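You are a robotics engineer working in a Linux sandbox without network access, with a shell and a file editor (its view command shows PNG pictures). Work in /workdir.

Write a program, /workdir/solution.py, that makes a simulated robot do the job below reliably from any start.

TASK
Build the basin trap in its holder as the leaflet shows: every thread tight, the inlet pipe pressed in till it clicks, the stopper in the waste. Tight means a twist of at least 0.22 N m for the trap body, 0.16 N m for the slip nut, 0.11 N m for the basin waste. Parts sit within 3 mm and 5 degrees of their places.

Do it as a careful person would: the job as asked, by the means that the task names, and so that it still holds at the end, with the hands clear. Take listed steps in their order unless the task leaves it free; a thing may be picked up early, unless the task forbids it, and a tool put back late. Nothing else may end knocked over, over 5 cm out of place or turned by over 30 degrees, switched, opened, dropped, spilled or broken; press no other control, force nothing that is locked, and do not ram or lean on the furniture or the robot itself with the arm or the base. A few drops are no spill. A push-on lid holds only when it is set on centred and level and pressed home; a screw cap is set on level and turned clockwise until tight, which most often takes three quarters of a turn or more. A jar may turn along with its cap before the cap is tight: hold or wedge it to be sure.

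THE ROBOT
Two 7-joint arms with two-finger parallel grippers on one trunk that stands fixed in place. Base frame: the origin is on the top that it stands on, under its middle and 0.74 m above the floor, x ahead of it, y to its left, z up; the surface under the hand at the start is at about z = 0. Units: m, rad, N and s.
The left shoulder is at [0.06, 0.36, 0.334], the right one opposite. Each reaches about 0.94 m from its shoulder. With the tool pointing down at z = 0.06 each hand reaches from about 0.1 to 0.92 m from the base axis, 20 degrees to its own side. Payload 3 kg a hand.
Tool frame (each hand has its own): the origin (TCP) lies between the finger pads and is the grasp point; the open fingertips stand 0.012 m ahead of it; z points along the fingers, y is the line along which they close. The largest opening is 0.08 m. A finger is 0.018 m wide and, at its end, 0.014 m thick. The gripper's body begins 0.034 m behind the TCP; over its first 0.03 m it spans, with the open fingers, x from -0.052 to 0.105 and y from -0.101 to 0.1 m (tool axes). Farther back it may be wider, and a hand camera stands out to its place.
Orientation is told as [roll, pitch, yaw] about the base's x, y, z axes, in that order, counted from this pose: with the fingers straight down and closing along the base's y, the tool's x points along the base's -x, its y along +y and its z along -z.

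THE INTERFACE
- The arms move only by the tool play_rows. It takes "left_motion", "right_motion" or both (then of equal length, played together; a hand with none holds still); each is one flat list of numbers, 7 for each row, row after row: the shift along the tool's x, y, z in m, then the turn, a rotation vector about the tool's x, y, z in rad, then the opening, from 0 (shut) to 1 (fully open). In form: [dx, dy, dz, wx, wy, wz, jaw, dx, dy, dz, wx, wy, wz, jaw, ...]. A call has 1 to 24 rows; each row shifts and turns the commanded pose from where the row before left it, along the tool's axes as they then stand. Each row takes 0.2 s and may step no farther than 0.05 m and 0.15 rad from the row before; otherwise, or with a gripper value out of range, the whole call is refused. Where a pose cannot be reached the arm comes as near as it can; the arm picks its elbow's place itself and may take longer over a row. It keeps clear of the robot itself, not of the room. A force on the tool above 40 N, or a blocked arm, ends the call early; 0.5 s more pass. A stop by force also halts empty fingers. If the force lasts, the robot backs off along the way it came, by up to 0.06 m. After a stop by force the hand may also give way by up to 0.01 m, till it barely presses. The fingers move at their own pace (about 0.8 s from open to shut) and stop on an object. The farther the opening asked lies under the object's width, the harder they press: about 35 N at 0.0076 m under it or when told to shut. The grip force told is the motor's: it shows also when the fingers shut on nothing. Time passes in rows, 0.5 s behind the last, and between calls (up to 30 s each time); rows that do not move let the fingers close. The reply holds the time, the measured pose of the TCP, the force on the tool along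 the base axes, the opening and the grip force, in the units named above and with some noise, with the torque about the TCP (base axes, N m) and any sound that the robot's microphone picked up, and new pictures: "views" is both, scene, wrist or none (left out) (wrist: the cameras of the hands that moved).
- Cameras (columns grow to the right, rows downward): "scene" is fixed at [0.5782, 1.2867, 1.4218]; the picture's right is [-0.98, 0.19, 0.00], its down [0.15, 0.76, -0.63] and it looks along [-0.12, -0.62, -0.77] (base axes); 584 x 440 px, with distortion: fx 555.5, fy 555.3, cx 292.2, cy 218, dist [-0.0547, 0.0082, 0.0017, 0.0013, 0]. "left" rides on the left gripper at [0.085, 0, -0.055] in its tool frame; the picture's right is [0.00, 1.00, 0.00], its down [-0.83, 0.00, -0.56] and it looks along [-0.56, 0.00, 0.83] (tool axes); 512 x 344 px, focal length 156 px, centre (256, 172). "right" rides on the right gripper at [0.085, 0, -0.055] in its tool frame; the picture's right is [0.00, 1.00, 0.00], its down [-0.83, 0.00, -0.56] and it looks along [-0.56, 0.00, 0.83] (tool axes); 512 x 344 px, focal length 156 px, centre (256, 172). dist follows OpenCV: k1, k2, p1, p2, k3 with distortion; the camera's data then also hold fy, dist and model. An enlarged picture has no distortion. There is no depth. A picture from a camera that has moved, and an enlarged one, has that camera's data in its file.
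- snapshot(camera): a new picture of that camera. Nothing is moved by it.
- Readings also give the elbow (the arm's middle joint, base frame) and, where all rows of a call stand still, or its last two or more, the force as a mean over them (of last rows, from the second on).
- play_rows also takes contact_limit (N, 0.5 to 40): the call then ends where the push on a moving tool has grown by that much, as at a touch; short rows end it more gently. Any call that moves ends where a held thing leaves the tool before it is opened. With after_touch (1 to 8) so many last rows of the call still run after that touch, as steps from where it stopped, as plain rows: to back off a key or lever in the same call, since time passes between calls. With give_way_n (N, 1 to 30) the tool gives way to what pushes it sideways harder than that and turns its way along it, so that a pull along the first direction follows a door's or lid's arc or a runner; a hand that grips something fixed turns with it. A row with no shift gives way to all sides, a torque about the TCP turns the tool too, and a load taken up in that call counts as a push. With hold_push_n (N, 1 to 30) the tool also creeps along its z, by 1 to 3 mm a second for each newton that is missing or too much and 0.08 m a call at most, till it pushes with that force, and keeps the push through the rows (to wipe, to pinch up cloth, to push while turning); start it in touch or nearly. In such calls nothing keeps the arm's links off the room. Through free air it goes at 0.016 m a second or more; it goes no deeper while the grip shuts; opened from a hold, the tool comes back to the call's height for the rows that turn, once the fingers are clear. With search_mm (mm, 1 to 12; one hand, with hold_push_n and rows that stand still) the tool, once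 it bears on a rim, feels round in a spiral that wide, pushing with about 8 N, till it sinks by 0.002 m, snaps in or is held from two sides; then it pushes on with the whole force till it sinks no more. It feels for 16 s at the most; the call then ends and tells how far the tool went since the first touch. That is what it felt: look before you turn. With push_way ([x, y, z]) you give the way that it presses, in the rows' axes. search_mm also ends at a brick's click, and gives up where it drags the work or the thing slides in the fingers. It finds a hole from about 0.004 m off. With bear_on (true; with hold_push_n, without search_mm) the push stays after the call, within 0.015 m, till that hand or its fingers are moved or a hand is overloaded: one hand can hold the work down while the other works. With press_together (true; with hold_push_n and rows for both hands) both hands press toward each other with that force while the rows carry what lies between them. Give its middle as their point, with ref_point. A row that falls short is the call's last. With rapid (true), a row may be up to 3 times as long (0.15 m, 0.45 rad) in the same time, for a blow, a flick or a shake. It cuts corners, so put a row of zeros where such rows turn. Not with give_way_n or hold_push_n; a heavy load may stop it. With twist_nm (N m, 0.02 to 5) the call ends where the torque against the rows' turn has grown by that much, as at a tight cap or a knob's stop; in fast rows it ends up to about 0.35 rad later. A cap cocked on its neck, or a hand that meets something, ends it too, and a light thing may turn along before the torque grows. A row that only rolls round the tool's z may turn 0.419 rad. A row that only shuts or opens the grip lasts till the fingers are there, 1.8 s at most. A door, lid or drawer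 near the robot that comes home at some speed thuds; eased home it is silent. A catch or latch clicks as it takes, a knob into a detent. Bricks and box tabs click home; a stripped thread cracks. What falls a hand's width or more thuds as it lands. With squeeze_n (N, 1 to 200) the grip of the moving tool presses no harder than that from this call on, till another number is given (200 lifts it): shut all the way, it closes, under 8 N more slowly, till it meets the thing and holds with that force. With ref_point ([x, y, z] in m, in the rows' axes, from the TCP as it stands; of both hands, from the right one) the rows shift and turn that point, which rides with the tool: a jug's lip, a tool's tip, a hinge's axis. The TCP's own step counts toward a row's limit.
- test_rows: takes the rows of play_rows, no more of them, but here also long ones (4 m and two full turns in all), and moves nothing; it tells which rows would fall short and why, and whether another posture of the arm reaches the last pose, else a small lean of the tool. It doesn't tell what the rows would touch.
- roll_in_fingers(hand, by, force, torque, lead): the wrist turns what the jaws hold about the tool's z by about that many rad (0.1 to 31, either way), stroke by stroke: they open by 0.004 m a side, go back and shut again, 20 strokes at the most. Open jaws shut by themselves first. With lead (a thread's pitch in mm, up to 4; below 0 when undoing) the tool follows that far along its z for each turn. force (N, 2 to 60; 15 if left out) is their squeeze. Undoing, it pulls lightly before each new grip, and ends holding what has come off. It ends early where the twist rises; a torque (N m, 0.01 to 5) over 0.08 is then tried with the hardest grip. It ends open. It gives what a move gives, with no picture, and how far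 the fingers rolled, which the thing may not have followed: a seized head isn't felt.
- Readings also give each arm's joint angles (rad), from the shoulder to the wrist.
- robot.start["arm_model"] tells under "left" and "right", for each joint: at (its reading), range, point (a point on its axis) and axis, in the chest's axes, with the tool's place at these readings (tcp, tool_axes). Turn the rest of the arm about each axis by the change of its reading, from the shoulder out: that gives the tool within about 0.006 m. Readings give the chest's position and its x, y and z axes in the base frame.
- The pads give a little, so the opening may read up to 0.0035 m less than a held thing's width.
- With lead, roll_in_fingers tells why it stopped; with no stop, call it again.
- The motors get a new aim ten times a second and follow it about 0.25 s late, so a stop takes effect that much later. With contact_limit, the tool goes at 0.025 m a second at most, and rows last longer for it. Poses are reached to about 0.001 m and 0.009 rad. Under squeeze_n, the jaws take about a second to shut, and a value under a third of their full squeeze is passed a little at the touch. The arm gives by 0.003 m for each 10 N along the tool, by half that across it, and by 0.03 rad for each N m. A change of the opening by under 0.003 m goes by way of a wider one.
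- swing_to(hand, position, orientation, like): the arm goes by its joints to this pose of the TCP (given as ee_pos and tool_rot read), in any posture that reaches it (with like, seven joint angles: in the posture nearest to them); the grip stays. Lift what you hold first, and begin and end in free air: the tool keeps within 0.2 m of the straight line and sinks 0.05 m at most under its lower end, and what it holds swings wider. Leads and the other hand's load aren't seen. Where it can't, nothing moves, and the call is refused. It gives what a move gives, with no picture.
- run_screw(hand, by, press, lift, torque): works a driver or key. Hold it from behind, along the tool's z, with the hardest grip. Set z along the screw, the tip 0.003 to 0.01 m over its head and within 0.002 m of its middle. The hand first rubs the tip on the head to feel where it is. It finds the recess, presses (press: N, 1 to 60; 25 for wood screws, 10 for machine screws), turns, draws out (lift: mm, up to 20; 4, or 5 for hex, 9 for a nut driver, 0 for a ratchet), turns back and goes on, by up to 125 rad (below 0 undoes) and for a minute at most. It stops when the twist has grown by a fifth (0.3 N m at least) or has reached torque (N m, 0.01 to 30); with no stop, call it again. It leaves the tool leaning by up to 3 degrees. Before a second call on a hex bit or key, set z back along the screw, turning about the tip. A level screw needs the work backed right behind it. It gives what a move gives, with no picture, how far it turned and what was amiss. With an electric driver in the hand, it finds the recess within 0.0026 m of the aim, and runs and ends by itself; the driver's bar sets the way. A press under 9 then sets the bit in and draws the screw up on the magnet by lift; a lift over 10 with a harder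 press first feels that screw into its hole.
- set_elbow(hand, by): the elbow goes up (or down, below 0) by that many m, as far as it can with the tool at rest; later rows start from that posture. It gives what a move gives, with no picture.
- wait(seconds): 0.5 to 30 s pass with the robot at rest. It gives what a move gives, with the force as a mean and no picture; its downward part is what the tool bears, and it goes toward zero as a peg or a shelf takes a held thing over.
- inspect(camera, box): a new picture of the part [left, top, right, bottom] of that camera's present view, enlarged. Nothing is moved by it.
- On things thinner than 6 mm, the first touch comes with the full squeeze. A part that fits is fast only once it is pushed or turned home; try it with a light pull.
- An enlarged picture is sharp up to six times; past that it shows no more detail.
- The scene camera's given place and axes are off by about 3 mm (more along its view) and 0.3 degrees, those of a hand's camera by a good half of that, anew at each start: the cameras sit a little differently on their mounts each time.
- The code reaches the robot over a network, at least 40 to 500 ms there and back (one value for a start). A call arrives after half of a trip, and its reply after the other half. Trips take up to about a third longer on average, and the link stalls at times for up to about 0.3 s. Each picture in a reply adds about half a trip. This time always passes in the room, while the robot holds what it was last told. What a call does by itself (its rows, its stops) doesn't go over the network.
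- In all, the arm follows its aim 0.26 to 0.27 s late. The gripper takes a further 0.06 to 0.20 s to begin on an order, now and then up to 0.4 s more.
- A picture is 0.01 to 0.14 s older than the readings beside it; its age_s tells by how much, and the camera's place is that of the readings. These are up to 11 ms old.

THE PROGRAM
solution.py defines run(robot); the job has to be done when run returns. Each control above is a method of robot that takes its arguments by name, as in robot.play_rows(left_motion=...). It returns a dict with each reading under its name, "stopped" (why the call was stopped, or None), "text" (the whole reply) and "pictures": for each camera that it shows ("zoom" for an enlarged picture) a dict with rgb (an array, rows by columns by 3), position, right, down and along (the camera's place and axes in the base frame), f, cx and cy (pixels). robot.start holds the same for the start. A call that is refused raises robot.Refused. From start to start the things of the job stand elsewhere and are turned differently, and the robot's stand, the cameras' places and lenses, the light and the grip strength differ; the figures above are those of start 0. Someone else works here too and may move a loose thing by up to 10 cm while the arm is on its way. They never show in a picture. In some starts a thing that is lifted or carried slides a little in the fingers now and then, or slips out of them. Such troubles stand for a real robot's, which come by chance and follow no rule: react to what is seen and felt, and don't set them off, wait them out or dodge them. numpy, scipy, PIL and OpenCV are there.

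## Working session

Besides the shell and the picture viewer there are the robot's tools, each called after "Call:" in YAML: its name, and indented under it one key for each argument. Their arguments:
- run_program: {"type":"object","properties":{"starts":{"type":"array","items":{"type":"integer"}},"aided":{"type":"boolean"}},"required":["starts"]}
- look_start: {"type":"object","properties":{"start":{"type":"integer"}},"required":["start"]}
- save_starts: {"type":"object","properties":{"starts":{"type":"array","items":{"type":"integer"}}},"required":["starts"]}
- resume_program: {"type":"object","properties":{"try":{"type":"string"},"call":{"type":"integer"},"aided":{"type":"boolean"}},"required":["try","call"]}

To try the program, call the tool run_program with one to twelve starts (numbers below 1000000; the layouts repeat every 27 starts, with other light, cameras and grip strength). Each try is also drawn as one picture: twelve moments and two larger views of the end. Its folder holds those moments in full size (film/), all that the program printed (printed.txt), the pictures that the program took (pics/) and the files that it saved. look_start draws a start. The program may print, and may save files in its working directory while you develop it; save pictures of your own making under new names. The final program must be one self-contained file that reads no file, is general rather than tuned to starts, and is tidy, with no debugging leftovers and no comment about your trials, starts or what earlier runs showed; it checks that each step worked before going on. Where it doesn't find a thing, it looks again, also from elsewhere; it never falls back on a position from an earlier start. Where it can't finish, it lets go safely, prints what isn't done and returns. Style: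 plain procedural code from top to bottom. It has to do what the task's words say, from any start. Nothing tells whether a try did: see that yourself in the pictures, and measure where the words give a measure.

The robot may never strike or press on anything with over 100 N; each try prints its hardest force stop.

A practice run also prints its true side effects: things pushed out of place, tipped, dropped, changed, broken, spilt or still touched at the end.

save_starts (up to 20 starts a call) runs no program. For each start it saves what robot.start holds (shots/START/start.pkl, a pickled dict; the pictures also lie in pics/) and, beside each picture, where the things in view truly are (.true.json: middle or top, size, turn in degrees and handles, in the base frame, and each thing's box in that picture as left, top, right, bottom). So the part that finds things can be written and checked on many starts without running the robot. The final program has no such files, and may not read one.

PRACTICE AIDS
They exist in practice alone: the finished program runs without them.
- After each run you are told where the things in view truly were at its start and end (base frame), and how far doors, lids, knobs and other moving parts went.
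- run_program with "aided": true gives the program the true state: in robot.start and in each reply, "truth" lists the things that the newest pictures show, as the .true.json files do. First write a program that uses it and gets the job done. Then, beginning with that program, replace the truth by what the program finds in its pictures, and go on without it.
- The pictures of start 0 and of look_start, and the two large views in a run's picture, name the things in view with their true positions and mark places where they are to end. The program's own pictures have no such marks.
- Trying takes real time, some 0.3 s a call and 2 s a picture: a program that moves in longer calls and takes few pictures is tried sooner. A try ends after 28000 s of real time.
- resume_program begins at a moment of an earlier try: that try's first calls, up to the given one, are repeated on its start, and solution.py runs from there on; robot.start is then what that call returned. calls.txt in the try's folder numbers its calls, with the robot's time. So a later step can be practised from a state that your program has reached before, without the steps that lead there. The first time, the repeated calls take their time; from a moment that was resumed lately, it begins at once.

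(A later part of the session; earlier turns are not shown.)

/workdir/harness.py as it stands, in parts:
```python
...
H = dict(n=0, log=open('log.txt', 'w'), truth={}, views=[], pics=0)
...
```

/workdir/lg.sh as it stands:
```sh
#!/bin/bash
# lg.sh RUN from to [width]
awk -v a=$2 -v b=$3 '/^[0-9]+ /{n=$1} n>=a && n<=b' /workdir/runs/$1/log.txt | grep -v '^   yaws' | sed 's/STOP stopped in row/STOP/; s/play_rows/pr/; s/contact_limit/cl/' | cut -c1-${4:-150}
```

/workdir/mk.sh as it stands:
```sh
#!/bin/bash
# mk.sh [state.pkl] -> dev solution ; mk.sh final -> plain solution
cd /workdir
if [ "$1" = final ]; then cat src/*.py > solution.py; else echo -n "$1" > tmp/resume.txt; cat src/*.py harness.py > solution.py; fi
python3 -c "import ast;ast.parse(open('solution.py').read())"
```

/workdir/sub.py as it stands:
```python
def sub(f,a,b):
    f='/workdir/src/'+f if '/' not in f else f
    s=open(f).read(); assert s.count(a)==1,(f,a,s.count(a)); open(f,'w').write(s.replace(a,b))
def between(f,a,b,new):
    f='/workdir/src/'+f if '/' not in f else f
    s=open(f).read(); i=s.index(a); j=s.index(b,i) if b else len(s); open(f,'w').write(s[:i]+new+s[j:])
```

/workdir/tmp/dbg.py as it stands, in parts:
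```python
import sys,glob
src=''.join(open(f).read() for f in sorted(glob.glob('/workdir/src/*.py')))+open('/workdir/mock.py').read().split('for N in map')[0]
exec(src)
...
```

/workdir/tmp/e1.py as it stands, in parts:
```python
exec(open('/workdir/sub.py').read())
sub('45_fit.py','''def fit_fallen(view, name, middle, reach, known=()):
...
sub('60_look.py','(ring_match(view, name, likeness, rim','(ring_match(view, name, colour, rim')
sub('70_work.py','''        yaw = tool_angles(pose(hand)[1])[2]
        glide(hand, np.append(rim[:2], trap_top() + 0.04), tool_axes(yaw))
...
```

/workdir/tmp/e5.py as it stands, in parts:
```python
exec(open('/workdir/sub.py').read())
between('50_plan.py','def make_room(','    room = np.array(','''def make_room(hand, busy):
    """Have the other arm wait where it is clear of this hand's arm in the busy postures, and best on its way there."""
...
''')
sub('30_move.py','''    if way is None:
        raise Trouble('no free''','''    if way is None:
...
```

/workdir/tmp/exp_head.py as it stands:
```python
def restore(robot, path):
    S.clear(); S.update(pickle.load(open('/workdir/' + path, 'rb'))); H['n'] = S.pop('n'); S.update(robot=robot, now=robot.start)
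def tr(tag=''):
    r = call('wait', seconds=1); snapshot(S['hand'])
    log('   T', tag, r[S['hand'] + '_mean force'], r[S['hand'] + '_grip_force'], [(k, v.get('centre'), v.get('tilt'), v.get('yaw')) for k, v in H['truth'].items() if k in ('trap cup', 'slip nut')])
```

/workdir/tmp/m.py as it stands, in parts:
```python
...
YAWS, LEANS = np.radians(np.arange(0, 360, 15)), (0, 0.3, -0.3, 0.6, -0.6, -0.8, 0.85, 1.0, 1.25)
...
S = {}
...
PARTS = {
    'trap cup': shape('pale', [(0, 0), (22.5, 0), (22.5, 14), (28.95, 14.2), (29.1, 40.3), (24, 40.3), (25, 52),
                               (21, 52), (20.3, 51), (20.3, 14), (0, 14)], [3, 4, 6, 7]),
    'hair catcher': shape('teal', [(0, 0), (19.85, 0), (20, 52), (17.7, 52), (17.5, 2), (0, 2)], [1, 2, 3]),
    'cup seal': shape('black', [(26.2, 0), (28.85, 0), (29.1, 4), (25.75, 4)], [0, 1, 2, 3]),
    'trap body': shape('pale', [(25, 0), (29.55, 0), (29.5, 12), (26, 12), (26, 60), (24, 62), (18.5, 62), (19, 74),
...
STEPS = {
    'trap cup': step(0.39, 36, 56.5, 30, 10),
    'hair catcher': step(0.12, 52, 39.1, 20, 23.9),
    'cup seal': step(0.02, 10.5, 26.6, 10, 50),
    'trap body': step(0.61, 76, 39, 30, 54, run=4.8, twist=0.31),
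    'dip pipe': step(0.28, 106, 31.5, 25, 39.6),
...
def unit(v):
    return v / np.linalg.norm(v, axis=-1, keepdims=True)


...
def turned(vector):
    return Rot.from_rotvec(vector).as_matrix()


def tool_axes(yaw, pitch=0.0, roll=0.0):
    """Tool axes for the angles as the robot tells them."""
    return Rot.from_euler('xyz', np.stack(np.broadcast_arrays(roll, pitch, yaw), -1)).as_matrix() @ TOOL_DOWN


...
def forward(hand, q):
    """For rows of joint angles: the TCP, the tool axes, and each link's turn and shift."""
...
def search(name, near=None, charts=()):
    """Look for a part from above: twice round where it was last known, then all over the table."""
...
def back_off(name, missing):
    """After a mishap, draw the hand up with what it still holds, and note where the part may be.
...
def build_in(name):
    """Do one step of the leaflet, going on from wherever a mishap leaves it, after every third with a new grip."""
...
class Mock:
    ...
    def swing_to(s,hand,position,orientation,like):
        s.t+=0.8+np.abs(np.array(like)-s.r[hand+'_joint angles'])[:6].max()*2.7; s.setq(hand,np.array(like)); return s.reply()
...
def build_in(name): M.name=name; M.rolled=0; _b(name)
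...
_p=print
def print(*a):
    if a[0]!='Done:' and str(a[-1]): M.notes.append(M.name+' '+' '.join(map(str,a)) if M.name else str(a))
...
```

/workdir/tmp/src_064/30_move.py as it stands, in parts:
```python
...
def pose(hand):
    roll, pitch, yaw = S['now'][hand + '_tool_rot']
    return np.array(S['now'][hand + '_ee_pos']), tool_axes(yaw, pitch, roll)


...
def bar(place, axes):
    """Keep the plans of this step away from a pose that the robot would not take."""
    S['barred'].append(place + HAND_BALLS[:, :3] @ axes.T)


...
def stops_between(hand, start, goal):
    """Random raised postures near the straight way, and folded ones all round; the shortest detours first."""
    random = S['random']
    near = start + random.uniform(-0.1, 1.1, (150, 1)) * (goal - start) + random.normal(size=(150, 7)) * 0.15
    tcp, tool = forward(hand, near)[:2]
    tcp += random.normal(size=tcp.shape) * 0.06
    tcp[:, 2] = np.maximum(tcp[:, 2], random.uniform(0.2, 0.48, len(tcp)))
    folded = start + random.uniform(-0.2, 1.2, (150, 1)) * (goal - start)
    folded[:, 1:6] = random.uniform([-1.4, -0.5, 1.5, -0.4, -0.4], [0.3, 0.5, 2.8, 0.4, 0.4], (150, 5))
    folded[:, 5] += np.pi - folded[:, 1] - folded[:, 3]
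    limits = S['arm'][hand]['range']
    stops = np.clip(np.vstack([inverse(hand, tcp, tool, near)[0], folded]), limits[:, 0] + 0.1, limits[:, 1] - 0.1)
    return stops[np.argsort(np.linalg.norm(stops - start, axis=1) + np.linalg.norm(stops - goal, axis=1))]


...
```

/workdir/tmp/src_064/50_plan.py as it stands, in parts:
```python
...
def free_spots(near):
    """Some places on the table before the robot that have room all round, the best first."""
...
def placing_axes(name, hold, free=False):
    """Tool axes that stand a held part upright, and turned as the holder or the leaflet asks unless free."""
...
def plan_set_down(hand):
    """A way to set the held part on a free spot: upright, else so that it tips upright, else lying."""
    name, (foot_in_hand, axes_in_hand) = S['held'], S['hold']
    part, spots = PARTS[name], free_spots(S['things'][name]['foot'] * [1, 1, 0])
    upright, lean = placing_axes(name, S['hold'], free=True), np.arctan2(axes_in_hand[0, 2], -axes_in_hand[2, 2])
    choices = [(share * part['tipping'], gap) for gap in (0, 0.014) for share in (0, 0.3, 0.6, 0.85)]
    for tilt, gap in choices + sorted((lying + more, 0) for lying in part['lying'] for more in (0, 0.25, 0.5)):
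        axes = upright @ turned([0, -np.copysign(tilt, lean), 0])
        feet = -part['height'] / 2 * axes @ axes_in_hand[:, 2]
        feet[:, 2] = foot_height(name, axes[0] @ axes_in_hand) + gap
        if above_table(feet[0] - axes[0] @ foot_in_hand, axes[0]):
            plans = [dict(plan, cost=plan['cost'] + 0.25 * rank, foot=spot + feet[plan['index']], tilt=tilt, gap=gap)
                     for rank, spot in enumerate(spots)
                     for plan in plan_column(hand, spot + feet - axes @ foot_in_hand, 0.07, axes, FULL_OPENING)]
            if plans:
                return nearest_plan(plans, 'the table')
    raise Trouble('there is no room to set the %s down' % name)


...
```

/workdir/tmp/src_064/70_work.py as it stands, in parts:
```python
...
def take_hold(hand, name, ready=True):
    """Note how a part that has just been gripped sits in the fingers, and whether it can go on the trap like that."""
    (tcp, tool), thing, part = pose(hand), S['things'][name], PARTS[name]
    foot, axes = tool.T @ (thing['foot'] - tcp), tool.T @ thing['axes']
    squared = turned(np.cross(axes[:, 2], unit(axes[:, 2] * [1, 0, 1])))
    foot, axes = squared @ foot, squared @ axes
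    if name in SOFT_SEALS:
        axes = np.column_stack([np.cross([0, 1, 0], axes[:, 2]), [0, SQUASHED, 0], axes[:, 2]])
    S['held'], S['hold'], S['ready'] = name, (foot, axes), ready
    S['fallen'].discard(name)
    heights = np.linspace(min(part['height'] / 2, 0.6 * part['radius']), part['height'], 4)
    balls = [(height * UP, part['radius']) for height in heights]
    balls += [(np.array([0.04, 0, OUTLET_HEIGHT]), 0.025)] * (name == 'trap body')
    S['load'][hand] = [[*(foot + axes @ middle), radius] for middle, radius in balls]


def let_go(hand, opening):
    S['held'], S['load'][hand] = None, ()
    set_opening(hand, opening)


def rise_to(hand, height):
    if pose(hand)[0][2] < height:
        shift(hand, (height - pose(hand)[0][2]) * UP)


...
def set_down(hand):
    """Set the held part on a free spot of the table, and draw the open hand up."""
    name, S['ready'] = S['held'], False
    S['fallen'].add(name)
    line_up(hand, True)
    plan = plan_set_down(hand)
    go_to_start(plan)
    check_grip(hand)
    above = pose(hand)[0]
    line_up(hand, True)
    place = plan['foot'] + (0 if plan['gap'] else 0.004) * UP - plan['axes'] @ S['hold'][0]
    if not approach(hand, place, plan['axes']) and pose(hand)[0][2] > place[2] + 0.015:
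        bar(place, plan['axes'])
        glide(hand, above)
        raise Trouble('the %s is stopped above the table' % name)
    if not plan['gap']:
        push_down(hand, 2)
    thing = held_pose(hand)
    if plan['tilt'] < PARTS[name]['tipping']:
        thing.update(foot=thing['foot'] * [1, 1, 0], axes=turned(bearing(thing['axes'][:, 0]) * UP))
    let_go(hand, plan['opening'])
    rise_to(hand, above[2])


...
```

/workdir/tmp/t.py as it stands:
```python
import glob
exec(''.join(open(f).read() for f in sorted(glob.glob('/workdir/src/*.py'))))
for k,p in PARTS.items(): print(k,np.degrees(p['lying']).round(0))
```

```bash
cd /workdir && ./lg.sh 064_start1034 88 128 200; sed -n 139p runs/064_start1034/log.txt; python3 vw.py 064_start1034
```

```text
88 t=-1.0 inspect l {'box': [167, 118, 341, 234]}  pic#21   
   fallen trap cup q=0.90 mid [0.5896 0.2508 0.031 ] axis [ 0.62 -0.79  0.01] TRUE {}
   grasp trap cup left cost=18.51 angles [ 0.     0.6   -2.474] q [ 1.13  0.81 -0.87  2.34 -0.62 -0.06 -1.33]
89 t=138.0 swing_to l   -> [0.6276 0.2681 0.2248] op=0.0800 F=[0.1, 0.5, 1.1]   
90 t=139.7 swing_to l   -> [0.5711 0.2364 0.1066] op=0.0800 F=[0.7, 0.3, -0.5]   
91 t=140.9 wait l {'seconds': 0.5}  -> [0.5712 0.2363 0.1068] op=0.0800 F=[0.5, 0.0, -0.4]   
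92 t=142.0 pr l  x2 d=[0. 0. 0.] w=0.00 jaw=0.080 -> [0.5712 0.2363 0.1068] op=0.0800 F=[-0.4, -0.9, -0.4]   
93 t=-1.0 inspect l {'box': [168, 132, 336, 245]}  pic#22   
   fallen trap cup q=0.92 mid [0.5888 0.2505 0.0319] axis [ 0.62 -0.79  0.  ] TRUE {}
94 t=146.3 pr l {'cl': 6} x2 d=[-17.3  -0.3  55.3] w=0.00 jaw=0.080 -> [0.5846 0.2473 0.0511] op=0.0800 F=[0.4, 0.3, 0.0]   
95 t=147.5 pr l {'cl': 6} x1 d=[-4.1  0.1 12. ] w=0.00 jaw=0.080 -> [0.5867 0.2487 0.0383] op=0.0800 F=[0.6, 0.4, 0.7]   
96 t=148.5 pr l {'cl': 6} x1 d=[-1.1 -0.1  6.7] w=-0.01 jaw=0.080 -> [0.5894 0.2509 0.0331] op=0.0800 F=[0.2, 0.4, -0.7]   
97 t=150.3 pr l {'squeeze_n': 30} x2 d=[0. 0. 0.] w=0.00 jaw=0.000 -> [0.5892 0.2509 0.0329] op=0.0358 F=[0.2, -0.5, 0.3]   
98 t=151.6 pr l  x3 d=[ 28.3   0.2 -83.8] w=0.00 jaw=0.000 -> [0.5703 0.2355 0.1185] op=0.0358 F=[-1.2, -0.4, -0.7]   
99 t=-1.0 inspect l {'box': [87, 120, 419, 344]}  pic#23   
   fit trap cup q=0.31 foot [0.5781 0.2606 0.1134] moved [-0.1  0.8 -0.4] tilt=0.990  
   setdown [0.5835 0.4261 0.0078] tilt=0.42 cost=4.03 angles [ 0.5995 -0.3211  1.0807]
100 t=155.2 swing_to l   -> [0.5749 0.2476 0.1532] op=0.0358 F=[0.3, 0.0, -1.0]   
101 t=157.3 swing_to l   -> [0.5799 0.2688 0.2359] op=0.0358 F=[-0.3, -0.4, -0.9]   
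102 t=159.8 swing_to l   -> [0.5846 0.4346 0.1022] op=0.0358 F=[0.0, -0.2, -0.5]   
103 t=161.0 wait l {'seconds': 0.5}  -> [0.5842 0.4347 0.1029] op=0.0358 F=[0.0, -0.9, -0.2]   
104 t=-1.0 inspect l {'box': [87, 120, 419, 344]}  pic#24   
   fit trap cup q=0.19 foot [0.5831 0.4268 0.0781] moved [ 0.   0.  -0.1] tilt=0.349  
105 t=164.2 pr l {'cl': 6} x2 d=[ 15.1 -25.3  35.8] w=-0.00 jaw=0.000 -> [0.5843 0.4343 0.0565] op=0.0358 F=[0.4, -0.3, -1.1]   
106 t=165.4 pr l {'cl': 6} x1 d=[ 4.2 -7.3  9.9] w=0.01 jaw=0.000 -> [0.5849 0.4336 0.0441] op=0.0358 F=[0.1, -0.2, 0.5]   
107 t=166.4 pr l {'cl': 6} x1 d=[ 2.2 -3.7  6.2] w=-0.00 jaw=0.000 -> [0.585  0.4344 0.0361] op=0.0357 F=[-0.2, 0.1, -0.5]   
108 t=168.3 pr l {'hold_push_n': 2} x6 d=[0. 0. 0.] w=0.00 jaw=0.000 -> [0.5853 0.4346 0.033 ] op=0.0357 F=[-0.9, 0.3, 3.2]   
109 t=169.6 pr l  x2 d=[0. 0. 0.] w=0.00 jaw=0.080 -> [0.5786 0.4356 0.0371] op=0.0619 F=[-1.0, -0.9, 0.6] STOP 1 (left hand): the force on the tool passed its limit at 48 N (the readings are from aft
110 t=170.9 pr l  x3 d=[-19.9  36.1 -51.3] w=0.00 jaw=0.080 -> [0.5787 0.4356 0.1037] op=0.0800 F=[0.0, -0.1, 0.1]   
   grasp trap cup left cost=3.53 angles [0.     0.     1.0472] q [-0.13  0.5   0.    2.27  0.    0.37  0.92]
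111 t=173.2 swing_to l   -> [0.6736 0.3371 0.2514] op=0.0800 F=[-0.3, -0.3, -0.5]   
112 t=174.4 swing_to l   -> [0.5842 0.4274 0.1017] op=0.0800 F=[-0.4, 0.5, -1.0]   
113 t=175.6 wait l {'seconds': 0.5}  -> [0.5841 0.4267 0.1017] op=0.0800 F=[0.3, 0.4, -0.5]   
114 t=176.8 pr l  x2 d=[0. 0. 0.] w=0.00 jaw=0.080 -> [0.5841 0.4267 0.1017] op=0.0800 F=[0.3, -0.5, 0.0]   
115 t=-1.0 inspect l {'box': [160, 101, 346, 226]}  pic#25   
   fallen trap cup q=0.96 mid [0.5774 0.4406 0.0261] axis [ 0. -0.  1.] TRUE {}
   fit trap cup q=0.93 foot [0.5774 0.4407 0.    ] moved [ 0.1 -0.   0. ] tilt=0.000  
   grasp trap cup left cost=3.53 angles [0.     0.     1.0472] q [-0.15  0.5   0.    2.28  0.    0.36  0.89]
116 t=179.8 swing_to l   -> [0.5772 0.4405 0.1017] op=0.0800 F=[-1.3, 0.4, 0.6]   
117 t=181.0 wait l {'seconds': 0.5}  -> [0.5774 0.4405 0.1017] op=0.0800 F=[0.2, 0.5, 0.4]   
118 t=182.1 pr l  x2 d=[0. 0. 0.] w=0.00 jaw=0.080 -> [0.5774 0.4405 0.1017] op=0.0800 F=[-0.1, 0.0, -0.5]   
119 t=-1.0 inspect l {'box': [159, 100, 347, 226]}  pic#26   
   fallen trap cup q=0.96 mid [0.5774 0.4403 0.0263] axis [-0. -0.  1.] TRUE {}
   fit trap cup q=0.92 foot [0.5775 0.4405 0.    ] moved [0.1 0.1 0. ] tilt=0.000  
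120 t=185.9 pr l {'cl': 6} x2 d=[ 0.1 -0.2 45.7] w=-0.00 jaw=0.080 -> [0.5777 0.4415 0.0558] op=0.0800 F=[0.5, -0.3, -0.2]   
121 t=187.1 pr l {'cl': 6} x1 d=[ 1.  -0.4 12.8] w=-0.00 jaw=0.080 -> [0.5774 0.4394 0.0432] op=0.0800 F=[0.2, 0.3, -0.7]   
122 t=188.1 pr l {'cl': 6} x1 d=[-1.   0.5  7.2] w=0.01 jaw=0.080 -> [0.5777 0.441  0.0366] op=0.0800 F=[0.0, -0.3, -0.1]   
123 t=190.2 pr l {'squeeze_n': 30} x2 d=[0. 0. 0.] w=0.00 jaw=0.000 -> [0.5777 0.4411 0.0368] op=0.0557 F=[0.2, 0.9, -0.5]   
124 t=191.4 pr l  x3 d=[  0.7   0.1 -74.9] w=0.00 jaw=0.000 -> [0.577  0.4404 0.1111] op=0.0557 F=[-0.3, -0.3, -0.6]   
== put_on left trap cup
125 t=-1.0 inspect l {'box': [133, 135, 370, 294]}  pic#27   
   fit trap cup q=0.77 foot [0.5764 0.4402 0.0745] moved [-0.2  0.4  0.2] tilt=0.004  
   turn trap cup q=0.52 yaw=-17.0 true None
PRINT Trying again: no arm can reach the trap
126 t=-1.0 inspect l {'box': [136, 138, 369, 294]}  pic#28   
   fit trap cup q=0.77 foot [0.5766 0.4404 0.0742] moved [ 0.2  0.1 -0.3] tilt=0.005  
   turn trap cup q=0.52 yaw=-16.8 true None
   setdown [0.57   0.4498 0.0002] tilt=0.00 cost=0.37 angles [0.     0.     1.0472]
127 t=194.1 swing_to l   -> [0.5704 0.4505 0.107 ] op=0.0557 F=[-1.0, 0.3, -0.6]   
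128 t=195.3 wait l {'seconds': 0.5}  -> [0.5707 0.4504 0.107 ] op=0.0557 F=[-0.3, -0.7, -0.7]   
109 t=169.6 play_rows l  x2 d=[0. 0. 0.] w=0.00 jaw=0.080 -> [0.5786 0.4356 0.0371] op=0.0619 F=[-1.0, -0.9, 0.6] STOP stopped in row 1 (left hand): the force on the tool passed its limit at 48 N (the readings are from after the stop); the commanded pose is now the measured one  
[21, 31, 39, 54, 58, 62, 67, 77, 78, 88, 93, 99, 104, 115, 119, 125, 126, 129, 139, 145, 151, 158, 163, 173, 181, 187, 197, 209, 223, 229, 235, 239, 241, 256, 265, 275, 282, 294, 307, 317, 329, 343, 353, 368, 374, 383, 391, 401, 415, 416, 428, 437, 447, 459, 469, 503, 535, 545, 555, 564]
```

```bash
cd /workdir && python3 vw.py 064_start1034 78,93,99,104 4 0.9; ./lg.sh 064_start1034 77 88 200 | grep -v swing_to
```

```text
77 t=-1.0 inspect r {'box': [142, 16, 366, 167]}  pic#19   
78 t=-1.0 inspect r {'box': [165, 88, 255, 149]}  pic#20   
   fallen trap cup q=0.68 mid [0.591  0.2477 0.0307] axis [-0.61  0.79  0.02] TRUE {}
   grasp trap cup left cost=17.91 angles [-0.      0.3    -2.4898] q [ 0.66  0.58 -0.41  2.31 -0.23  0.12 -1.94]
83 t=127.8 wait l {'seconds': 0.5}  -> [0.5541 0.5133 0.3456] op=0.0800 F=[-0.8, 0.1, 0.1]   
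86 t=132.5 wait l {'seconds': 0.5}  -> [0.5818 0.2407 0.1094] op=0.0800 F=[-1.2, 0.2, -0.3]   
87 t=133.6 pr l  x2 d=[0. 0. 0.] w=0.00 jaw=0.080 -> [0.5818 0.2408 0.1094] op=0.0800 F=[0.1, -0.8, 0.3]   
88 t=-1.0 inspect l {'box': [167, 118, 341, 234]}  pic#21   
   fallen trap cup q=0.90 mid [0.5896 0.2508 0.031 ] axis [ 0.62 -0.79  0.01] TRUE {}
   grasp trap cup left cost=18.51 angles [ 0.     0.6   -2.474] q [ 1.13  0.81 -0.87  2.34 -0.62 -0.06 -1.33]
```

View /workdir/tmp/a.png

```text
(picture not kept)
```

```bash
cd /workdir; ./lg.sh 064_start1034 128 152 170 | grep -v 'swing_to\| wait '; ./lg.sh 064_start1034 62 72 170 | grep grasp; cat mock.py
```

```text
129 t=-1.0 inspect l {'box': [137, 138, 368, 293]}  pic#29   
   fit trap cup q=0.78 foot [0.5698 0.4507 0.07  ] moved [-0.5  0.4 -0.1] tilt=0.004  
   turn trap cup q=0.52 yaw=-16.4 true None
130 t=198.3 pr l {'cl': 6} x2 d=[ 0.7 -0.6 45.8] w=-0.00 jaw=0.000 -> [0.5695 0.4494 0.061 ] op=0.0557 F=[0.1, -0.2, -0.2]   
131 t=199.6 pr l {'cl': 6} x1 d=[-0.9 -0.9 12.8] w=-0.00 jaw=0.000 -> [0.5713 0.4501 0.0479] op=0.0557 F=[-0.5, -0.3, 0.4]   
132 t=200.6 pr l {'cl': 6} x1 d=[0.7 0.2 6.7] w=0.01 jaw=0.000 -> [0.5714 0.449  0.042 ] op=0.0557 F=[0.0, -0.2, -0.2]   
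133 t=202.5 pr l {'hold_push_n': 2} x6 d=[0. 0. 0.] w=0.00 jaw=0.000 -> [0.5709 0.4489 0.037 ] op=0.0557 F=[-0.4, -0.1, -1.1]   
134 t=203.8 pr l  x2 d=[0. 0. 0.] w=0.00 jaw=0.080 -> [0.5709 0.4489 0.0371] op=0.0799 F=[-0.6, 0.3, 0.2]   
135 t=205.1 pr l  x3 d=[ -0.1   0.3 -69.9] w=0.00 jaw=0.080 -> [0.5705 0.4506 0.1065] op=0.0799 F=[0.0, 0.0, 0.4]   
   grasp trap cup left cost=3.53 angles [0.    0.    1.309] q [-0.17  0.48  0.    2.31  0.    0.35  1.14]
138 t=209.3 pr l  x2 d=[0. 0. 0.] w=0.00 jaw=0.080 -> [0.5704 0.4494 0.102 ] op=0.0799 F=[0.1, 0.2, -0.4]   
139 t=-1.0 inspect l {'box': [160, 100, 347, 226]}  pic#30   
   fallen trap cup q=0.94 mid [0.5699 0.4487 0.0264] axis [-0. -0.  1.] TRUE {}
   fit trap cup q=0.90 foot [0.5699 0.4489 0.    ] moved [0.1 0.1 0. ] tilt=0.000  
140 t=213.2 pr l {'cl': 6} x2 d=[ 0.6  0.2 46. ] w=-0.00 jaw=0.080 -> [0.5691 0.449  0.0566] op=0.0799 F=[0.1, 0.6, -0.5]   
141 t=214.4 pr l {'cl': 6} x1 d=[-0.1 -0.8 13.6] w=-0.00 jaw=0.080 -> [0.5704 0.4489 0.0427] op=0.0799 F=[-0.4, 0.0, 1.2]   
142 t=215.4 pr l {'cl': 6} x1 d=[0.1 0.5 6.7] w=0.00 jaw=0.080 -> [0.5701 0.4488 0.036 ] op=0.0799 F=[-0.8, 0.0, 0.3]   
143 t=217.4 pr l {'squeeze_n': 30} x2 d=[0. 0. 0.] w=0.00 jaw=0.000 -> [0.57   0.4486 0.036 ] op=0.0572 F=[-1.1, 0.4, 0.6]   
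144 t=218.8 pr l  x3 d=[ -0.5  -0.4 -76. ] w=0.00 jaw=0.000 -> [0.5702 0.4494 0.1121] op=0.0572 F=[0.1, 0.7, -0.6]   
== put_on left trap cup
145 t=-1.0 inspect l {'box': [134, 137, 371, 296]}  pic#31   
   fit trap cup q=0.76 foot [0.5699 0.4499 0.076 ] moved [-0.2  0.2 -0.1] tilt=0.004  
   turn trap cup q=0.47 yaw=-15.0 true None
151 t=-1.0 inspect l {'box': [149, 149, 357, 288]}  pic#32   
   fit trap cup q=0.66 foot [0.3464 0.149  0.0446] moved [-0.5  0.2  0.1] tilt=0.004  
   turn trap cup q=0.52 yaw=-17.0 true None
152 t=229.1 pr l {'cl': 6} x1 d=[-0.2  0.6 13.1] w=-0.04 jaw=0.000 -> [0.3462 0.1485 0.0675] op=0.0572 F=[0.6, -0.4, -0.4]   
   grasp trap cup right cost=3.62 angles [0.     0.     0.7854] q [0.94 0.95 0.   1.39 0.   0.8  0.16]
import os,sys,pickle,json,time,traceback
np.set_printoptions(suppress=True,precision=3,linewidth=200)
def truth_of(n):
    d={}
    for c in ('scene','left','right'):
        for o in json.load(open(f'/workdir/shots/{n}/pics/000_{c}.true.json'))['things']: d[o['name']]=o
    return d
HOLD=json.load(open('/workdir/tmp/holders_all.json'))
class Mock:
    class Refused(Exception): pass
    def __init__(s,n):
        s.start=pickle.load(open(f'/workdir/shots/{n}/start.pkl','rb')); s.r={k:v for k,v in s.start.items() if k not in('pictures','arm_model')}; s.t=0; s.rolled=0; s.name=None; s.notes=[]
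    def setq(s,h,q):
        p,R=forward(h,q)[:2]; s.r[h+'_joint angles']=list(q); s.r[h+'_ee_pos']=list(p[0]); s.r[h+'_tool_rot']=list(tool_angles(R[0]))
    def reply(s,**k): return {**s.r,'stopped':None,'time':s.t,'heard':'snap','text':'',**k}
    def wait(s,seconds): s.t+=seconds; return s.reply(**{h+'_mean force':[0,0,0] for h in HANDS})
    def set_elbow(s,**k): return s.reply()
    def swing_to(s,hand,position,orientation,like):
        s.t+=0.8+np.abs(np.array(like)-s.r[hand+'_joint angles'])[:6].max()*2.7; s.setq(hand,np.array(like)); return s.reply()
    def roll_in_fingers(s,hand,by,**k):
        s.t+=by*3.5; s.rolled+=by; s.r[hand+'_opening']=0.07
        return s.reply(**{'fingers rolled':by},stopped='torque asked' if s.rolled>12 and s.name!='basin waste' else None)
    def play_rows(s,left_motion=None,right_motion=None,**k):
        for h,m in (('left',left_motion),('right',right_motion)):
            if m is None: continue
            m=np.reshape(m,(-1,7)); assert len(m)<=24; q=np.array(s.r[h+'_joint angles']); p,R=(a[0] for a in forward(h,q)[:2]); s.t+=0.6+0.2*len(m)
            if 'hold_push_n' in k and S['held'] and S['held'] not in SEALS and np.linalg.norm(p[:2]-S['holder'][:2])<.03: p=p+UP*(STEPS[s.name]['rest']-held_pose(h)['foot'][2])
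            for r in m:
                assert np.linalg.norm(r[:3])<=.05 and np.linalg.norm(r[3:6])<=.15,r
                p=p+R@r[:3]; R=R@turned(r[3:6]); q,ok=inverse(h,p,R,q,margin=0.01); q=q[0]
                if not ok[0]: s.notes.append(f'{s.name}: short {h}')
                g=clearance(h,q,s.r[h+'_opening'],(),S['built']+[s.name,'holder','board']+['outlet']*(s.name=='trap body'))[0] if S['table'] is not None else 1
                if g<(-0.002 if s.name!='basin waste' else -0.025): s.notes.append(f'{s.name}: gap {h} {g:.3f}')
            s.setq(h,q); s.r[h+'_opening']=m[-1,6]*.08 if m[-1,6] else (.0315 if abs(R[2,2])<.2 else STEPS[s.name]['width'])
        return s.reply(stopped='torque grew' if 'twist_nm' in k else None)
def survey():
    call('play_rows', **{hand + '_motion': [0, 0, (pose(hand)[0][2] - 0.44) / 6, 0, 0, 0, 1] * 6 for hand in HANDS})
    for hand,(place,yaw) in SURVEY_POSES.items(): glide(hand,np.array(place),tool_axes(yaw),stride=.045)
    T=truth_of(N); S['holder']=np.array(HOLD[str(N)]); b=T.get('seal board') or dict(centre=(np.array(T['cup seal']['centre'])*.48+np.array(T['waste washer']['centre'])*.52),yaw=np.degrees(bearing(np.array(T['waste washer']['centre'])-T['cup seal']['centre']))); S['board']=np.array([*b['centre'][:2],np.radians(b['yaw'])]); L=T['trap leaflet']
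    c=np.array([*L['centre'][:2],0]); ex=heading(np.radians(L['yaw'])); ey=np.cross(UP,ex); nn=unit(-ey*0.265+UP*0.125)
    S['solids']['leaflet']=np.array([[*ex,ex@c+.21],[*-ex,-ex@c+.21],[*ey,ey@c+.1],[*UP,.265],[*nn,nn@(c-ey*.0965)]])
    sides=heading(S['holder'][2]-np.pi/2+np.arange(4)*np.pi/2); S['table']=np.column_stack([sides,sides[:,:2]@S['holder'][:2]+[.49,.65,.41,.6]]); S['solids']['wall']=-S['table'][:1]
    S['things']={k:dict(foot=np.array([*t['centre'][:2],t['foot_top_z'][0]])-(k=='trap body')*0.0135*heading(np.radians(t['yaw'])),axes=turned(UP*np.radians(t['yaw']))) for k,t in T.items() if k in PARTS}
    for k in STEPS:
        if k not in S['things']: S['things'][k]=dict(foot=np.array([.3,.6-.1*len(S['things'])%3*.1,0]),axes=np.eye(3)); M.notes.append('no truth '+k)
def close_up(*a): return None
def fit(views,name,foot,axes,*a): return foot,axes,np.zeros(6),.8
def fit_or_seek(view,name,guesses,*a,**k): return *guesses[0],np.zeros(6),.8
def fit_fallen(view,name,middle,reach,known): return (*known[0],.8)
def seek(views,name,foot,*a): return foot,.8
def seen_lines(*a): return np.zeros((99,3)),None
def best_turn(*a): return .8
def ring_high_side(*a): return None
def measure_on_trap(hand,name): t=S['things'][name]; t['foot']=np.append(t['foot'][:2],STEPS[name]['seat']); t['axes']=turned(UP*bearing(S['table'][3])); return 0
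_b=build_in; _g=plan_grasp; _s=plan_steadying
def build_in(name): M.name=name; M.rolled=0; _b(name)
def plan_grasp(name):
    p=_g(name); M.line+=' NONE' if not p else f" {p['hand'][0]}{p['cost']:.1f}"+('L%d'%round(10*np.arccos(-p['axes'][2,2])) if p['axes'][2,2]>-.99 else ''); return p
def plan_steadying():
    p=_s(); M.line+=f" [{p['side']['hand'][0]}{p['side']['index']*15} {p['cost']:.1f}]"; return p
FALL=os.environ.get('F'); _po=put_on; _sd=plan_set_down
def plan_set_down(hand):
    p=_sd(hand); M.line+=f"/t{np.degrees(p['tilt']):.0f}c{p['cost']:.0f}"; return p
def put_on(hand,name):
    if FALL and name not in M.dropped:
        M.dropped.add(name); R=np.random.default_rng(N*20+len(M.dropped)); here=held_pose(hand)['foot']; del S['things'][name]; S['held']=None; S['load'][hand]=(); let_go(hand,.08)
        t=(PARTS[name]['lying'] or [0])[R.integers(max(len(PARTS[name]['lying']),1))] if R.random()<.8 or name in SEALS else np.pi
        if name in('trap body','dip pipe') and t<3: t=min(PARTS[name]['lying'])
        for _ in range(200):
            mid=here*[1,1,0]+R.normal(size=3)*[.05,.05,0]
            if min(np.hypot(mid[0]-x,mid[1]-y)-r for _,(x,y,r,_) in obstacles())>max(PARTS[name]['radius'],PARTS[name]['height']/2): break
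        ax=turned(R.uniform(0,7)*UP)@turned([0,t,0]); f=mid-ax[:,2]*PARTS[name]['height']/2; f[2]=foot_height(name,ax); S['things'][name]=dict(foot=f,axes=ax); S['fallen'].add(name)
        M.line+=f" <{name.split()[-1]}{np.degrees(t):.0f}>"; raise Trouble('')
    _po(hand,name)
_t=travel
def travel(hand,goal):
    try: _t(hand,goal)
    except Trouble as e:
        if DEBUG:
            st=joints(hand); _p('FAIL',hand,'start',st,'goal',goal,'tcp',forward(hand,st)[0],forward(hand,goal)[0]); way=np.linspace(st,goal,15); _p(clearance(hand,way,.08,S['load'][hand]),clearance(hand,way,.08,S['load'][hand],alone=True),forward(hand,way)[0][:,2]); _p('other',joints(other_hand(hand)),pose(other_hand(hand))[0]); sys.exit()
        raise
import os; DEBUG=os.environ.get('D')
_p=print
def print(*a):
    if a[0]!='Done:' and str(a[-1]): M.notes.append(M.name+' '+' '.join(map(str,a)) if M.name else str(a))
for N in map(int,sys.argv[1:]):
    M=Mock(N); M.dropped=set(); M.line=''; t0=time.time()
    try: run(M)
    except Exception: traceback.print_exc()
    _p(N,f't={M.t:.0f} cpu={time.time()-t0:.0f}',M.line,list(dict.fromkeys(M.notes))[:5],flush=True)
```

```bash
cd /workdir && cat >> mock.py <<'EOF'
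EOF
python3 - <<'EOF'
s=open('/workdir/mock.py').read()
s=s.replace("    def swing_to(s,hand,position,orientation,like):\n","    def swing_to(s,hand,position,orientation,like):\n        if S['held'] and hand==S['hand']: w=forward(hand,np.linspace(s.r[hand+'_joint angles'],like,10))[0]; CARRY.append((s.name,w[:,2].mean()-STEPS[s.name]['grip'],w[:,2].max()-STEPS[s.name]['grip'],0.8+np.abs(np.array(like)-s.r[hand+'_joint angles'])[:6].max()*2.7))\n")
s=s.replace("class Mock:","CARRY=[]\nclass Mock:")
s+='''for n in STEPS:
    c=np.array([x[1:] for x in CARRY if x[0]==n])
    if len(c) and os.environ.get('C'): _p('%-14s mean z %.3f  p90 max %.3f  time %.1f'%(n,c[:,0]@c[:,2]/c[:,2].sum(),np.percentile(c[:,1],90),c[:,2].sum()/len(sys.argv[1:])))
'''
open('/workdir/mock.py','w').write(s)
EOF
cat src/*.py mock.py > tmp/m0.py
cat > tmp/ed.py <<'EOF'
exec(open('/workdir/sub.py').read())
sub('70_work.py','''    squared = turned(np.cross(axes[:, 2], unit(axes[:, 2] * [1, 0, 1])))''','''    squared = turned(np.cross(axes[:, 2], unit(axes[:, 2] * ([0, 1, 0] if held_by_ends(axes) else [1, 0, 1]))))''')
sub('70_work.py','''    let_go(hand, plan['opening'])
    rise_to(hand, above[2])''','''    let_go(hand, plan['opening'])
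    bar(*pose(hand))
    rise_to(hand, above[2])''')
sub('70_work.py','''    """Set the held part on a free spot of the table, and draw the open hand up."""''','''    """Set the held part on a free spot of the table, to be gripped in another way, and draw the open hand up."""''')
sub('30_move.py','''    """Keep the plans of this step away from a pose that the robot would not take."""''','''    """Keep the plans of this step away from a pose that was of no use."""''')
between('50_plan.py','def plan_set_down','''        feet = -part['height'] / 2''','''def held_by_ends(axes_in_hand):
    return abs(axes_in_hand[1, 2]) > 0.75


def plan_set_down(hand):
    """A way to set the held part on a free spot: upright, else so that it tips upright, else lying.

    The fingers stay side by side, so that neither meets the table as they open.
    """
    name, (foot_in_hand, axes_in_hand) = S['held'], S['hold']
    part, spots = PARTS[name], free_spots(S['things'][name]['foot'] * [1, 1, 0])
    lean = np.arctan2(axes_in_hand[0, 2], -axes_in_hand[2, 2])
    choices = [(share * part['tipping'], gap) for gap in (0, 0.014) for share in (0, 0.3, 0.6, 0.85)]
    choices += sorted((lying + more, 0) for lying in part['lying'] for more in (0, 0.25, 0.5))
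    if held_by_ends(axes_in_hand):
        lean, choices = np.pi / 2, [(np.pi / 2, 0)]
    for tilt, gap in choices:
        axes = tool_axes(YAWS) @ turned([0, lean - np.copysign(tilt, lean), 0])
''')
sub('30_move.py','''    """Random raised postures near the straight way, and folded ones all round; the shortest detours first."""
    random = S['random']
    near = start + random.uniform(-0.1, 1.1, (150, 1)) * (goal - start) + random.normal(size=(150, 7)) * 0.15
    tcp, tool = forward(hand, near)[:2]
    tcp += random.normal(size=tcp.shape) * 0.06
    tcp[:, 2] = np.maximum(tcp[:, 2], random.uniform(0.2, 0.48, len(tcp)))''','''    """Random raised postures near the straight way, and folded ones all round; short and low detours first."""
    random, wide = S['random'], np.minimum(np.linspace(0.1, 2, 250), 1)[:, None]
    near = start + random.uniform(-0.1, 1.1, (250, 1)) * (goal - start) + random.normal(size=(250, 7)) * 0.15 * wide
    tcp, tool = forward(hand, near)[:2]
    tcp += random.normal(size=tcp.shape) * 0.06 * wide
    tcp[:, 2:] = np.maximum(tcp[:, 2:], random.uniform(0.12 + 0.08 * wide, 0.26 + 0.22 * wide))''')
sub('30_move.py','''    return stops[np.argsort(np.linalg.norm(stops - start, axis=1) + np.linalg.norm(stops - goal, axis=1))]''','''    detour = np.linalg.norm(stops - start, axis=1) + np.linalg.norm(stops - goal, axis=1)
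    return stops[np.argsort(detour + 3 * forward(hand, stops)[0][:, 2])]''')
EOF
python3 tmp/ed.py; cat src/*.py mock.py > tmp/m.py
cat > tmp/t2.py <<'EOF'
import sys; sys.argv=['x']
exec(open('/workdir/vw.py').read().split("if __name__")[0])
for l in (-1.2,-0.3,0.02,0.5,2.0):
    a=turned([0,l,0])@np.diag([-1,1,-1.]); lean=np.arctan2(a[0,2],-a[2,2])
    print(l,lean,np.abs(placing_axes('slip nut',(None,a),True)-tool_axes(YAWS)@turned([0,lean,0])).max())
EOF
python3 tmp/t2.py
export OMP_NUM_THREADS=1 C=1; (timeout 200 python3 tmp/m0.py 1 2 3 4 5 6 > tmp/m1.txt 2>&1 &); timeout 200 python3 tmp/m.py 1 2 3 4 5 6 2>&1 | cut -c1-200; sleep 8; cat tmp/m1.txt | cut -c1-200
```

```text
-1.2 1.2 0.0
-0.3 0.30000000000000004 0.0
0.02 -0.02 0.019998666693333084
0.5 -0.5 0.0
2.0 -1.9999999999999998 0.0
1 t=558 cpu=9  l1.1 r2.0 r3.1 r1.4 r1.0 r2.6 r0.7 r0.7 r0.7 l1.8 [l240 2.2] r1.2 []
2 t=570 cpu=12  r2.1 l1.1 l3.2 l1.1 l0.9 l3.3 r1.1 r8.0L6/t0c2 r0.7 r1.4 r0.7 [l210 1.8] r0.7 []
3 t=537 cpu=9  l1.8 l0.7 r3.6 r0.9 r0.7 r2.5 r1.9 r0.9 r0.7 r0.7 [l255 2.3] l0.9 []
4 t=586 cpu=9  r0.8 l0.9 r4.0 l1.2 l0.7 r3.0 l2.4 l0.7 r0.9 l0.9 [l225 2.0] l0.9 []
5 t=544 cpu=10  l1.0 l0.9 l3.6 l1.1 l0.9 r3.4 r1.0 r0.7 r1.0 l1.0 [l195 1.8] r1.2 []
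6 t=591 cpu=17  r0.8 l10.6L12/t0c1 l1.1 l5.5 l1.4 l1.0 r3.4 r0.7 r0.7 r0.8 r8.0L6/t0c1 r1.0 [l240 2.0] r3.9 []
trap cup       mean z 0.078  p90 max 0.136  time 2.6
hair catcher   mean z 0.092  p90 max 0.128  time 5.6
cup seal       mean z 0.111  p90 max 0.135  time 4.8
trap body      mean z 0.092  p90 max 0.107  time 5.2
dip pipe       mean z 0.133  p90 max 0.175  time 3.8
neck seal      mean z 0.156  p90 max 0.201  time 3.6
slip nut       mean z 0.148  p90 max 0.191  time 3.3
inlet pipe     mean z 0.144  p90 max 0.192  time 4.1
waste washer   mean z 0.182  p90 max 0.226  time 4.0
basin waste    mean z 0.158  p90 max 0.223  time 4.6
waste stopper  mean z 0.180  p90 max 0.267  time 5.0
1 t=550 cpu=8  l1.1 r2.3 r3.1 r1.4 r1.0 r2.6 r0.7 r0.7 r0.7 l1.4 [l240 2.2] r1.0 []
2 t=566 cpu=11  r2.1 l1.1 l3.2 l1.1 l0.9 l3.3 r1.1 r8.0L6/t0c2 r0.7 r1.4 r0.7 [l210 1.8] r0.7 []
3 t=534 cpu=8  l1.8 l0.7 r3.6 r0.9 r0.7 r2.5 r1.9 r0.8 r0.7 r0.7 [l255 2.3] l0.9 []
4 t=581 cpu=8  r0.8 l0.9 r4.0 l1.2 l0.7 r3.0 l2.4 l0.7 r0.9 l0.9 [l225 2.0] l0.9 []
5 t=547 cpu=9  l1.0 l0.9 l3.6 l1.1 l0.9 r3.4 r0.9 r0.7 r1.0 l1.0 [l195 1.7] r1.2 []
6 t=595 cpu=16  r0.8 l10.6L12/t0c1 l1.1 l5.6 l1.4 l1.0 r3.4 r0.7 r0.7 r0.9 r8.0L6/t0c1 r1.0 [l240 2.0] r3.9 []
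trap cup       mean z 0.106  p90 max 0.240  time 2.7
hair catcher   mean z 0.122  p90 max 0.197  time 5.8
cup seal       mean z 0.133  p90 max 0.229  time 5.0
trap body      mean z 0.127  p90 max 0.200  time 5.5
dip pipe       mean z 0.154  p90 max 0.242  time 3.8
neck seal      mean z 0.197  p90 max 0.361  time 4.0
slip nut       mean z 0.177  p90 max 0.305  time 3.6
inlet pipe     mean z 0.154  p90 max 0.249  time 4.3
waste washer   mean z 0.206  p90 max 0.326  time 3.7
basin waste    mean z 0.169  p90 max 0.291  time 5.1
waste stopper  mean z 0.197  p90 max 0.302  time 4.1
```

```bash
cd /workdir; cat > tmp/ed.py <<'EOF'
exec(open('/workdir/sub.py').read())
sub('30_move.py','''    """Random raised postures near the straight way, and folded ones all round; short and low detours first."""
    random, wide = S['random'], np.minimum(np.linspace(0.1, 2, 250), 1)[:, None]
''','''    """Random raised postures near the straight way, and folded ones all round.

    Short detours come first, and low ones if a part is carried.
    """
    random, carrying = S['random'], bool(S['load'][hand])
    wide = np.minimum(np.linspace(0.1 if carrying else 1, 2, 250), 1)[:, None]
''')
sub('30_move.py','''detour + 3 * forward''','''detour + 3 * carrying * forward''')
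EOF
python3 tmp/ed.py; cat src/*.py mock.py > tmp/m.py; cat src/*.py > tmp/all.py; python3 -m pyflakes tmp/all.py 2>&1 | head; awk 'length>120' src/*.py
python3 - <<'EOF'
import ast,re
s=open('/workdir/tmp/all.py').read(); t=ast.parse(s)
names=[n.name for n in t.body if isinstance(n,(ast.FunctionDef,ast.ClassDef))]+[x.id for n in t.body if isinstance(n,ast.Assign) for tg in n.targets for x in ast.walk(tg) if isinstance(x,ast.Name)]
print('unused',[n for n in names if len(re.findall(r'\b'+n+r'\b',s))<2])
for f in ast.walk(t):
    if isinstance(f,ast.FunctionDef):
        st={x.id for x in ast.walk(f) if isinstance(x,ast.Name) and isinstance(x.ctx,ast.Store)}|{a.arg for a in f.args.args}; ld={x.id for x in ast.walk(f) if isinstance(x,ast.Name) and isinstance(x.ctx,ast.Load)}
        if st-ld-{'_'}: print(f.name,st-ld)
L=s.split('\n')
for i,l in enumerate(L):
    if l.startswith('# ------'): print(i,[bool(x) for x in L[i-3:i+3]],l[-30:])
EOF
export OMP_NUM_THREADS=1; (F=1 timeout 150 python3 tmp/m.py 1 2 3 > tmp/m1.txt 2>&1 &); timeout 150 python3 tmp/m.py 7 8 9 10 11 12 13 14 2>&1 | cut -c1-260; cat tmp/m1.txt | cut -c1-700
```

```text
python3.13: No module named pyflakes
unused []
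27 [True, True, False, True, False, True] -------- the things of the job
115 [True, True, False, True, False, True] -------- geometry of the robot
299 [True, True, False, True, False, True] ----------------------- moving
473 [True, True, False, True, False, True] --------------------- pictures
572 [True, False, False, True, False, True] ----------- measuring by edges
907 [True, False, False, True, False, True] -- finding things on the table
1140 [True, False, False, True, False, True] --------------------- planning
1451 [True, False, False, True, False, True] ---------------- looking round
1684 [True, True, False, True, False, True] -------------------- the steps
7 t=606 cpu=21  l1.1 l0.9 l5.3 l1.2 r0.9 r3.6 r0.9 r8.4L6/t0c1 r1.0 r1.1 r9.0L6/t0c1 r0.7 [l210 1.8] r8.1L3/t0c1 r0.7 []
8 t=587 cpu=13  r3.1 l2.1 l4.4 l1.2 r1.5 l4.8 r2.1 r0.9 r1.4 r0.7 [l210 1.8] r1.7 []
9 t=541 cpu=8  r0.7 l1.7 r3.7 l1.2 l0.7 r2.8 r1.1 r0.7 r2.4 l0.9 [l225 2.0] r2.3 []
10 t=601 cpu=10  l1.0 r1.3 l3.4 l2.0 r0.9 l3.0 l1.6 r3.6 l1.5 r1.9 [l195 1.7] l0.9 []
11 t=579 cpu=12  l1.1 r0.9 r4.2 l8.3L6/t0c0 l1.6 l1.0 r2.9 r0.7 r0.8 r0.8 l1.0 [l225 1.9] r1.4 []
12 t=589 cpu=15  l1.0 r1.0 l3.9 r0.9 l5.7 l3.6 r0.9 l1.2 r1.1 r0.9 [l180 1.8] r3.4 []
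13 t=584 cpu=9  l1.4 r2.0 l3.5 r0.9 r0.7 l3.0 l0.9 l2.8 l0.9 r0.9 [l195 1.7] r2.1 ['no truth inlet pipe']
14 t=586 cpu=9  r0.7 l1.1 r4.1 r1.2 l1.1 r3.1 r0.8 r0.8 r0.8 r2.2 [l195 1.8] l2.7 ['no truth waste stopper']
1 t=60 cpu=1  l1.1 <cup66> ["trap cup Stopped: 'Mock' object has no attribute 'snapshot'. Not done: trap cup, hair catcher, cup seal, trap body, dip pipe, neck seal, slip nut, inlet pipe, waste washer, basin waste, waste stopper."]
2 t=60 cpu=1  r2.1 <cup180> ["trap cup Stopped: 'Mock' object has no attribute 'snapshot'. Not done: trap cup, hair catcher, cup seal, trap body, dip pipe, neck seal, slip nut, inlet pipe, waste washer, basin waste, waste stopper."]
3 t=58 cpu=1  l1.8 <cup90> ["trap cup Stopped: 'Mock' object has no attribute 'snapshot'. Not done: trap cup, hair catcher, cup seal, trap body, dip pipe, neck seal, slip nut, inlet pipe, waste washer, basin waste, waste stopper."]
```

```bash
cd /workdir && python3 - <<'EOF'
import glob
fs=sorted(glob.glob('/workdir/src/*.py'))
for f in fs:
    s=open(f).read().strip('\n')+('\n' if f==fs[-1] else '\n\n\n'); open(f,'w').write(s)
s=open('/workdir/mock.py').read()
s=s.replace("S['fallen'].add(name)\n        M.line","S['fallen'].add(name); M.lost=dict(S['things'][name])\n        M.line").replace("_t=travel","def search(name,*a,**k): S['things'][name]=dict(M.lost)\n_t=travel")
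open('/workdir/mock.py','w').write(s)
EOF
ls runs/064_start1034 | grep 'state_.*trap_cup'; cat tmp/exp_head.py > tmp/exp.py; cat >> tmp/exp.py <<'EOF'
def experiment(robot, path):
    restore(robot, path); S['hand'] = 'right'; S['last seen']['trap cup'] = S['things']['trap cup']['foot']; H['n'] = 72
    back_off('trap cup', True); build_in('trap cup')
EOF
./mk.sh $(ls runs/064_start1034/state_*_build_in_trap_cup.pkl); cat src/*.py mock.py > tmp/m.py; export OMP_NUM_THREADS=1; (F=1 timeout 250 python3 tmp/m.py 1 2 3 > tmp/m1.txt 2>&1 &)
```

```text
state_124_put_on_trap_cup.pkl
state_144_put_on_trap_cup.pkl
state_156_secure_trap_cup.pkl
state_62_build_in_trap_cup.pkl
```

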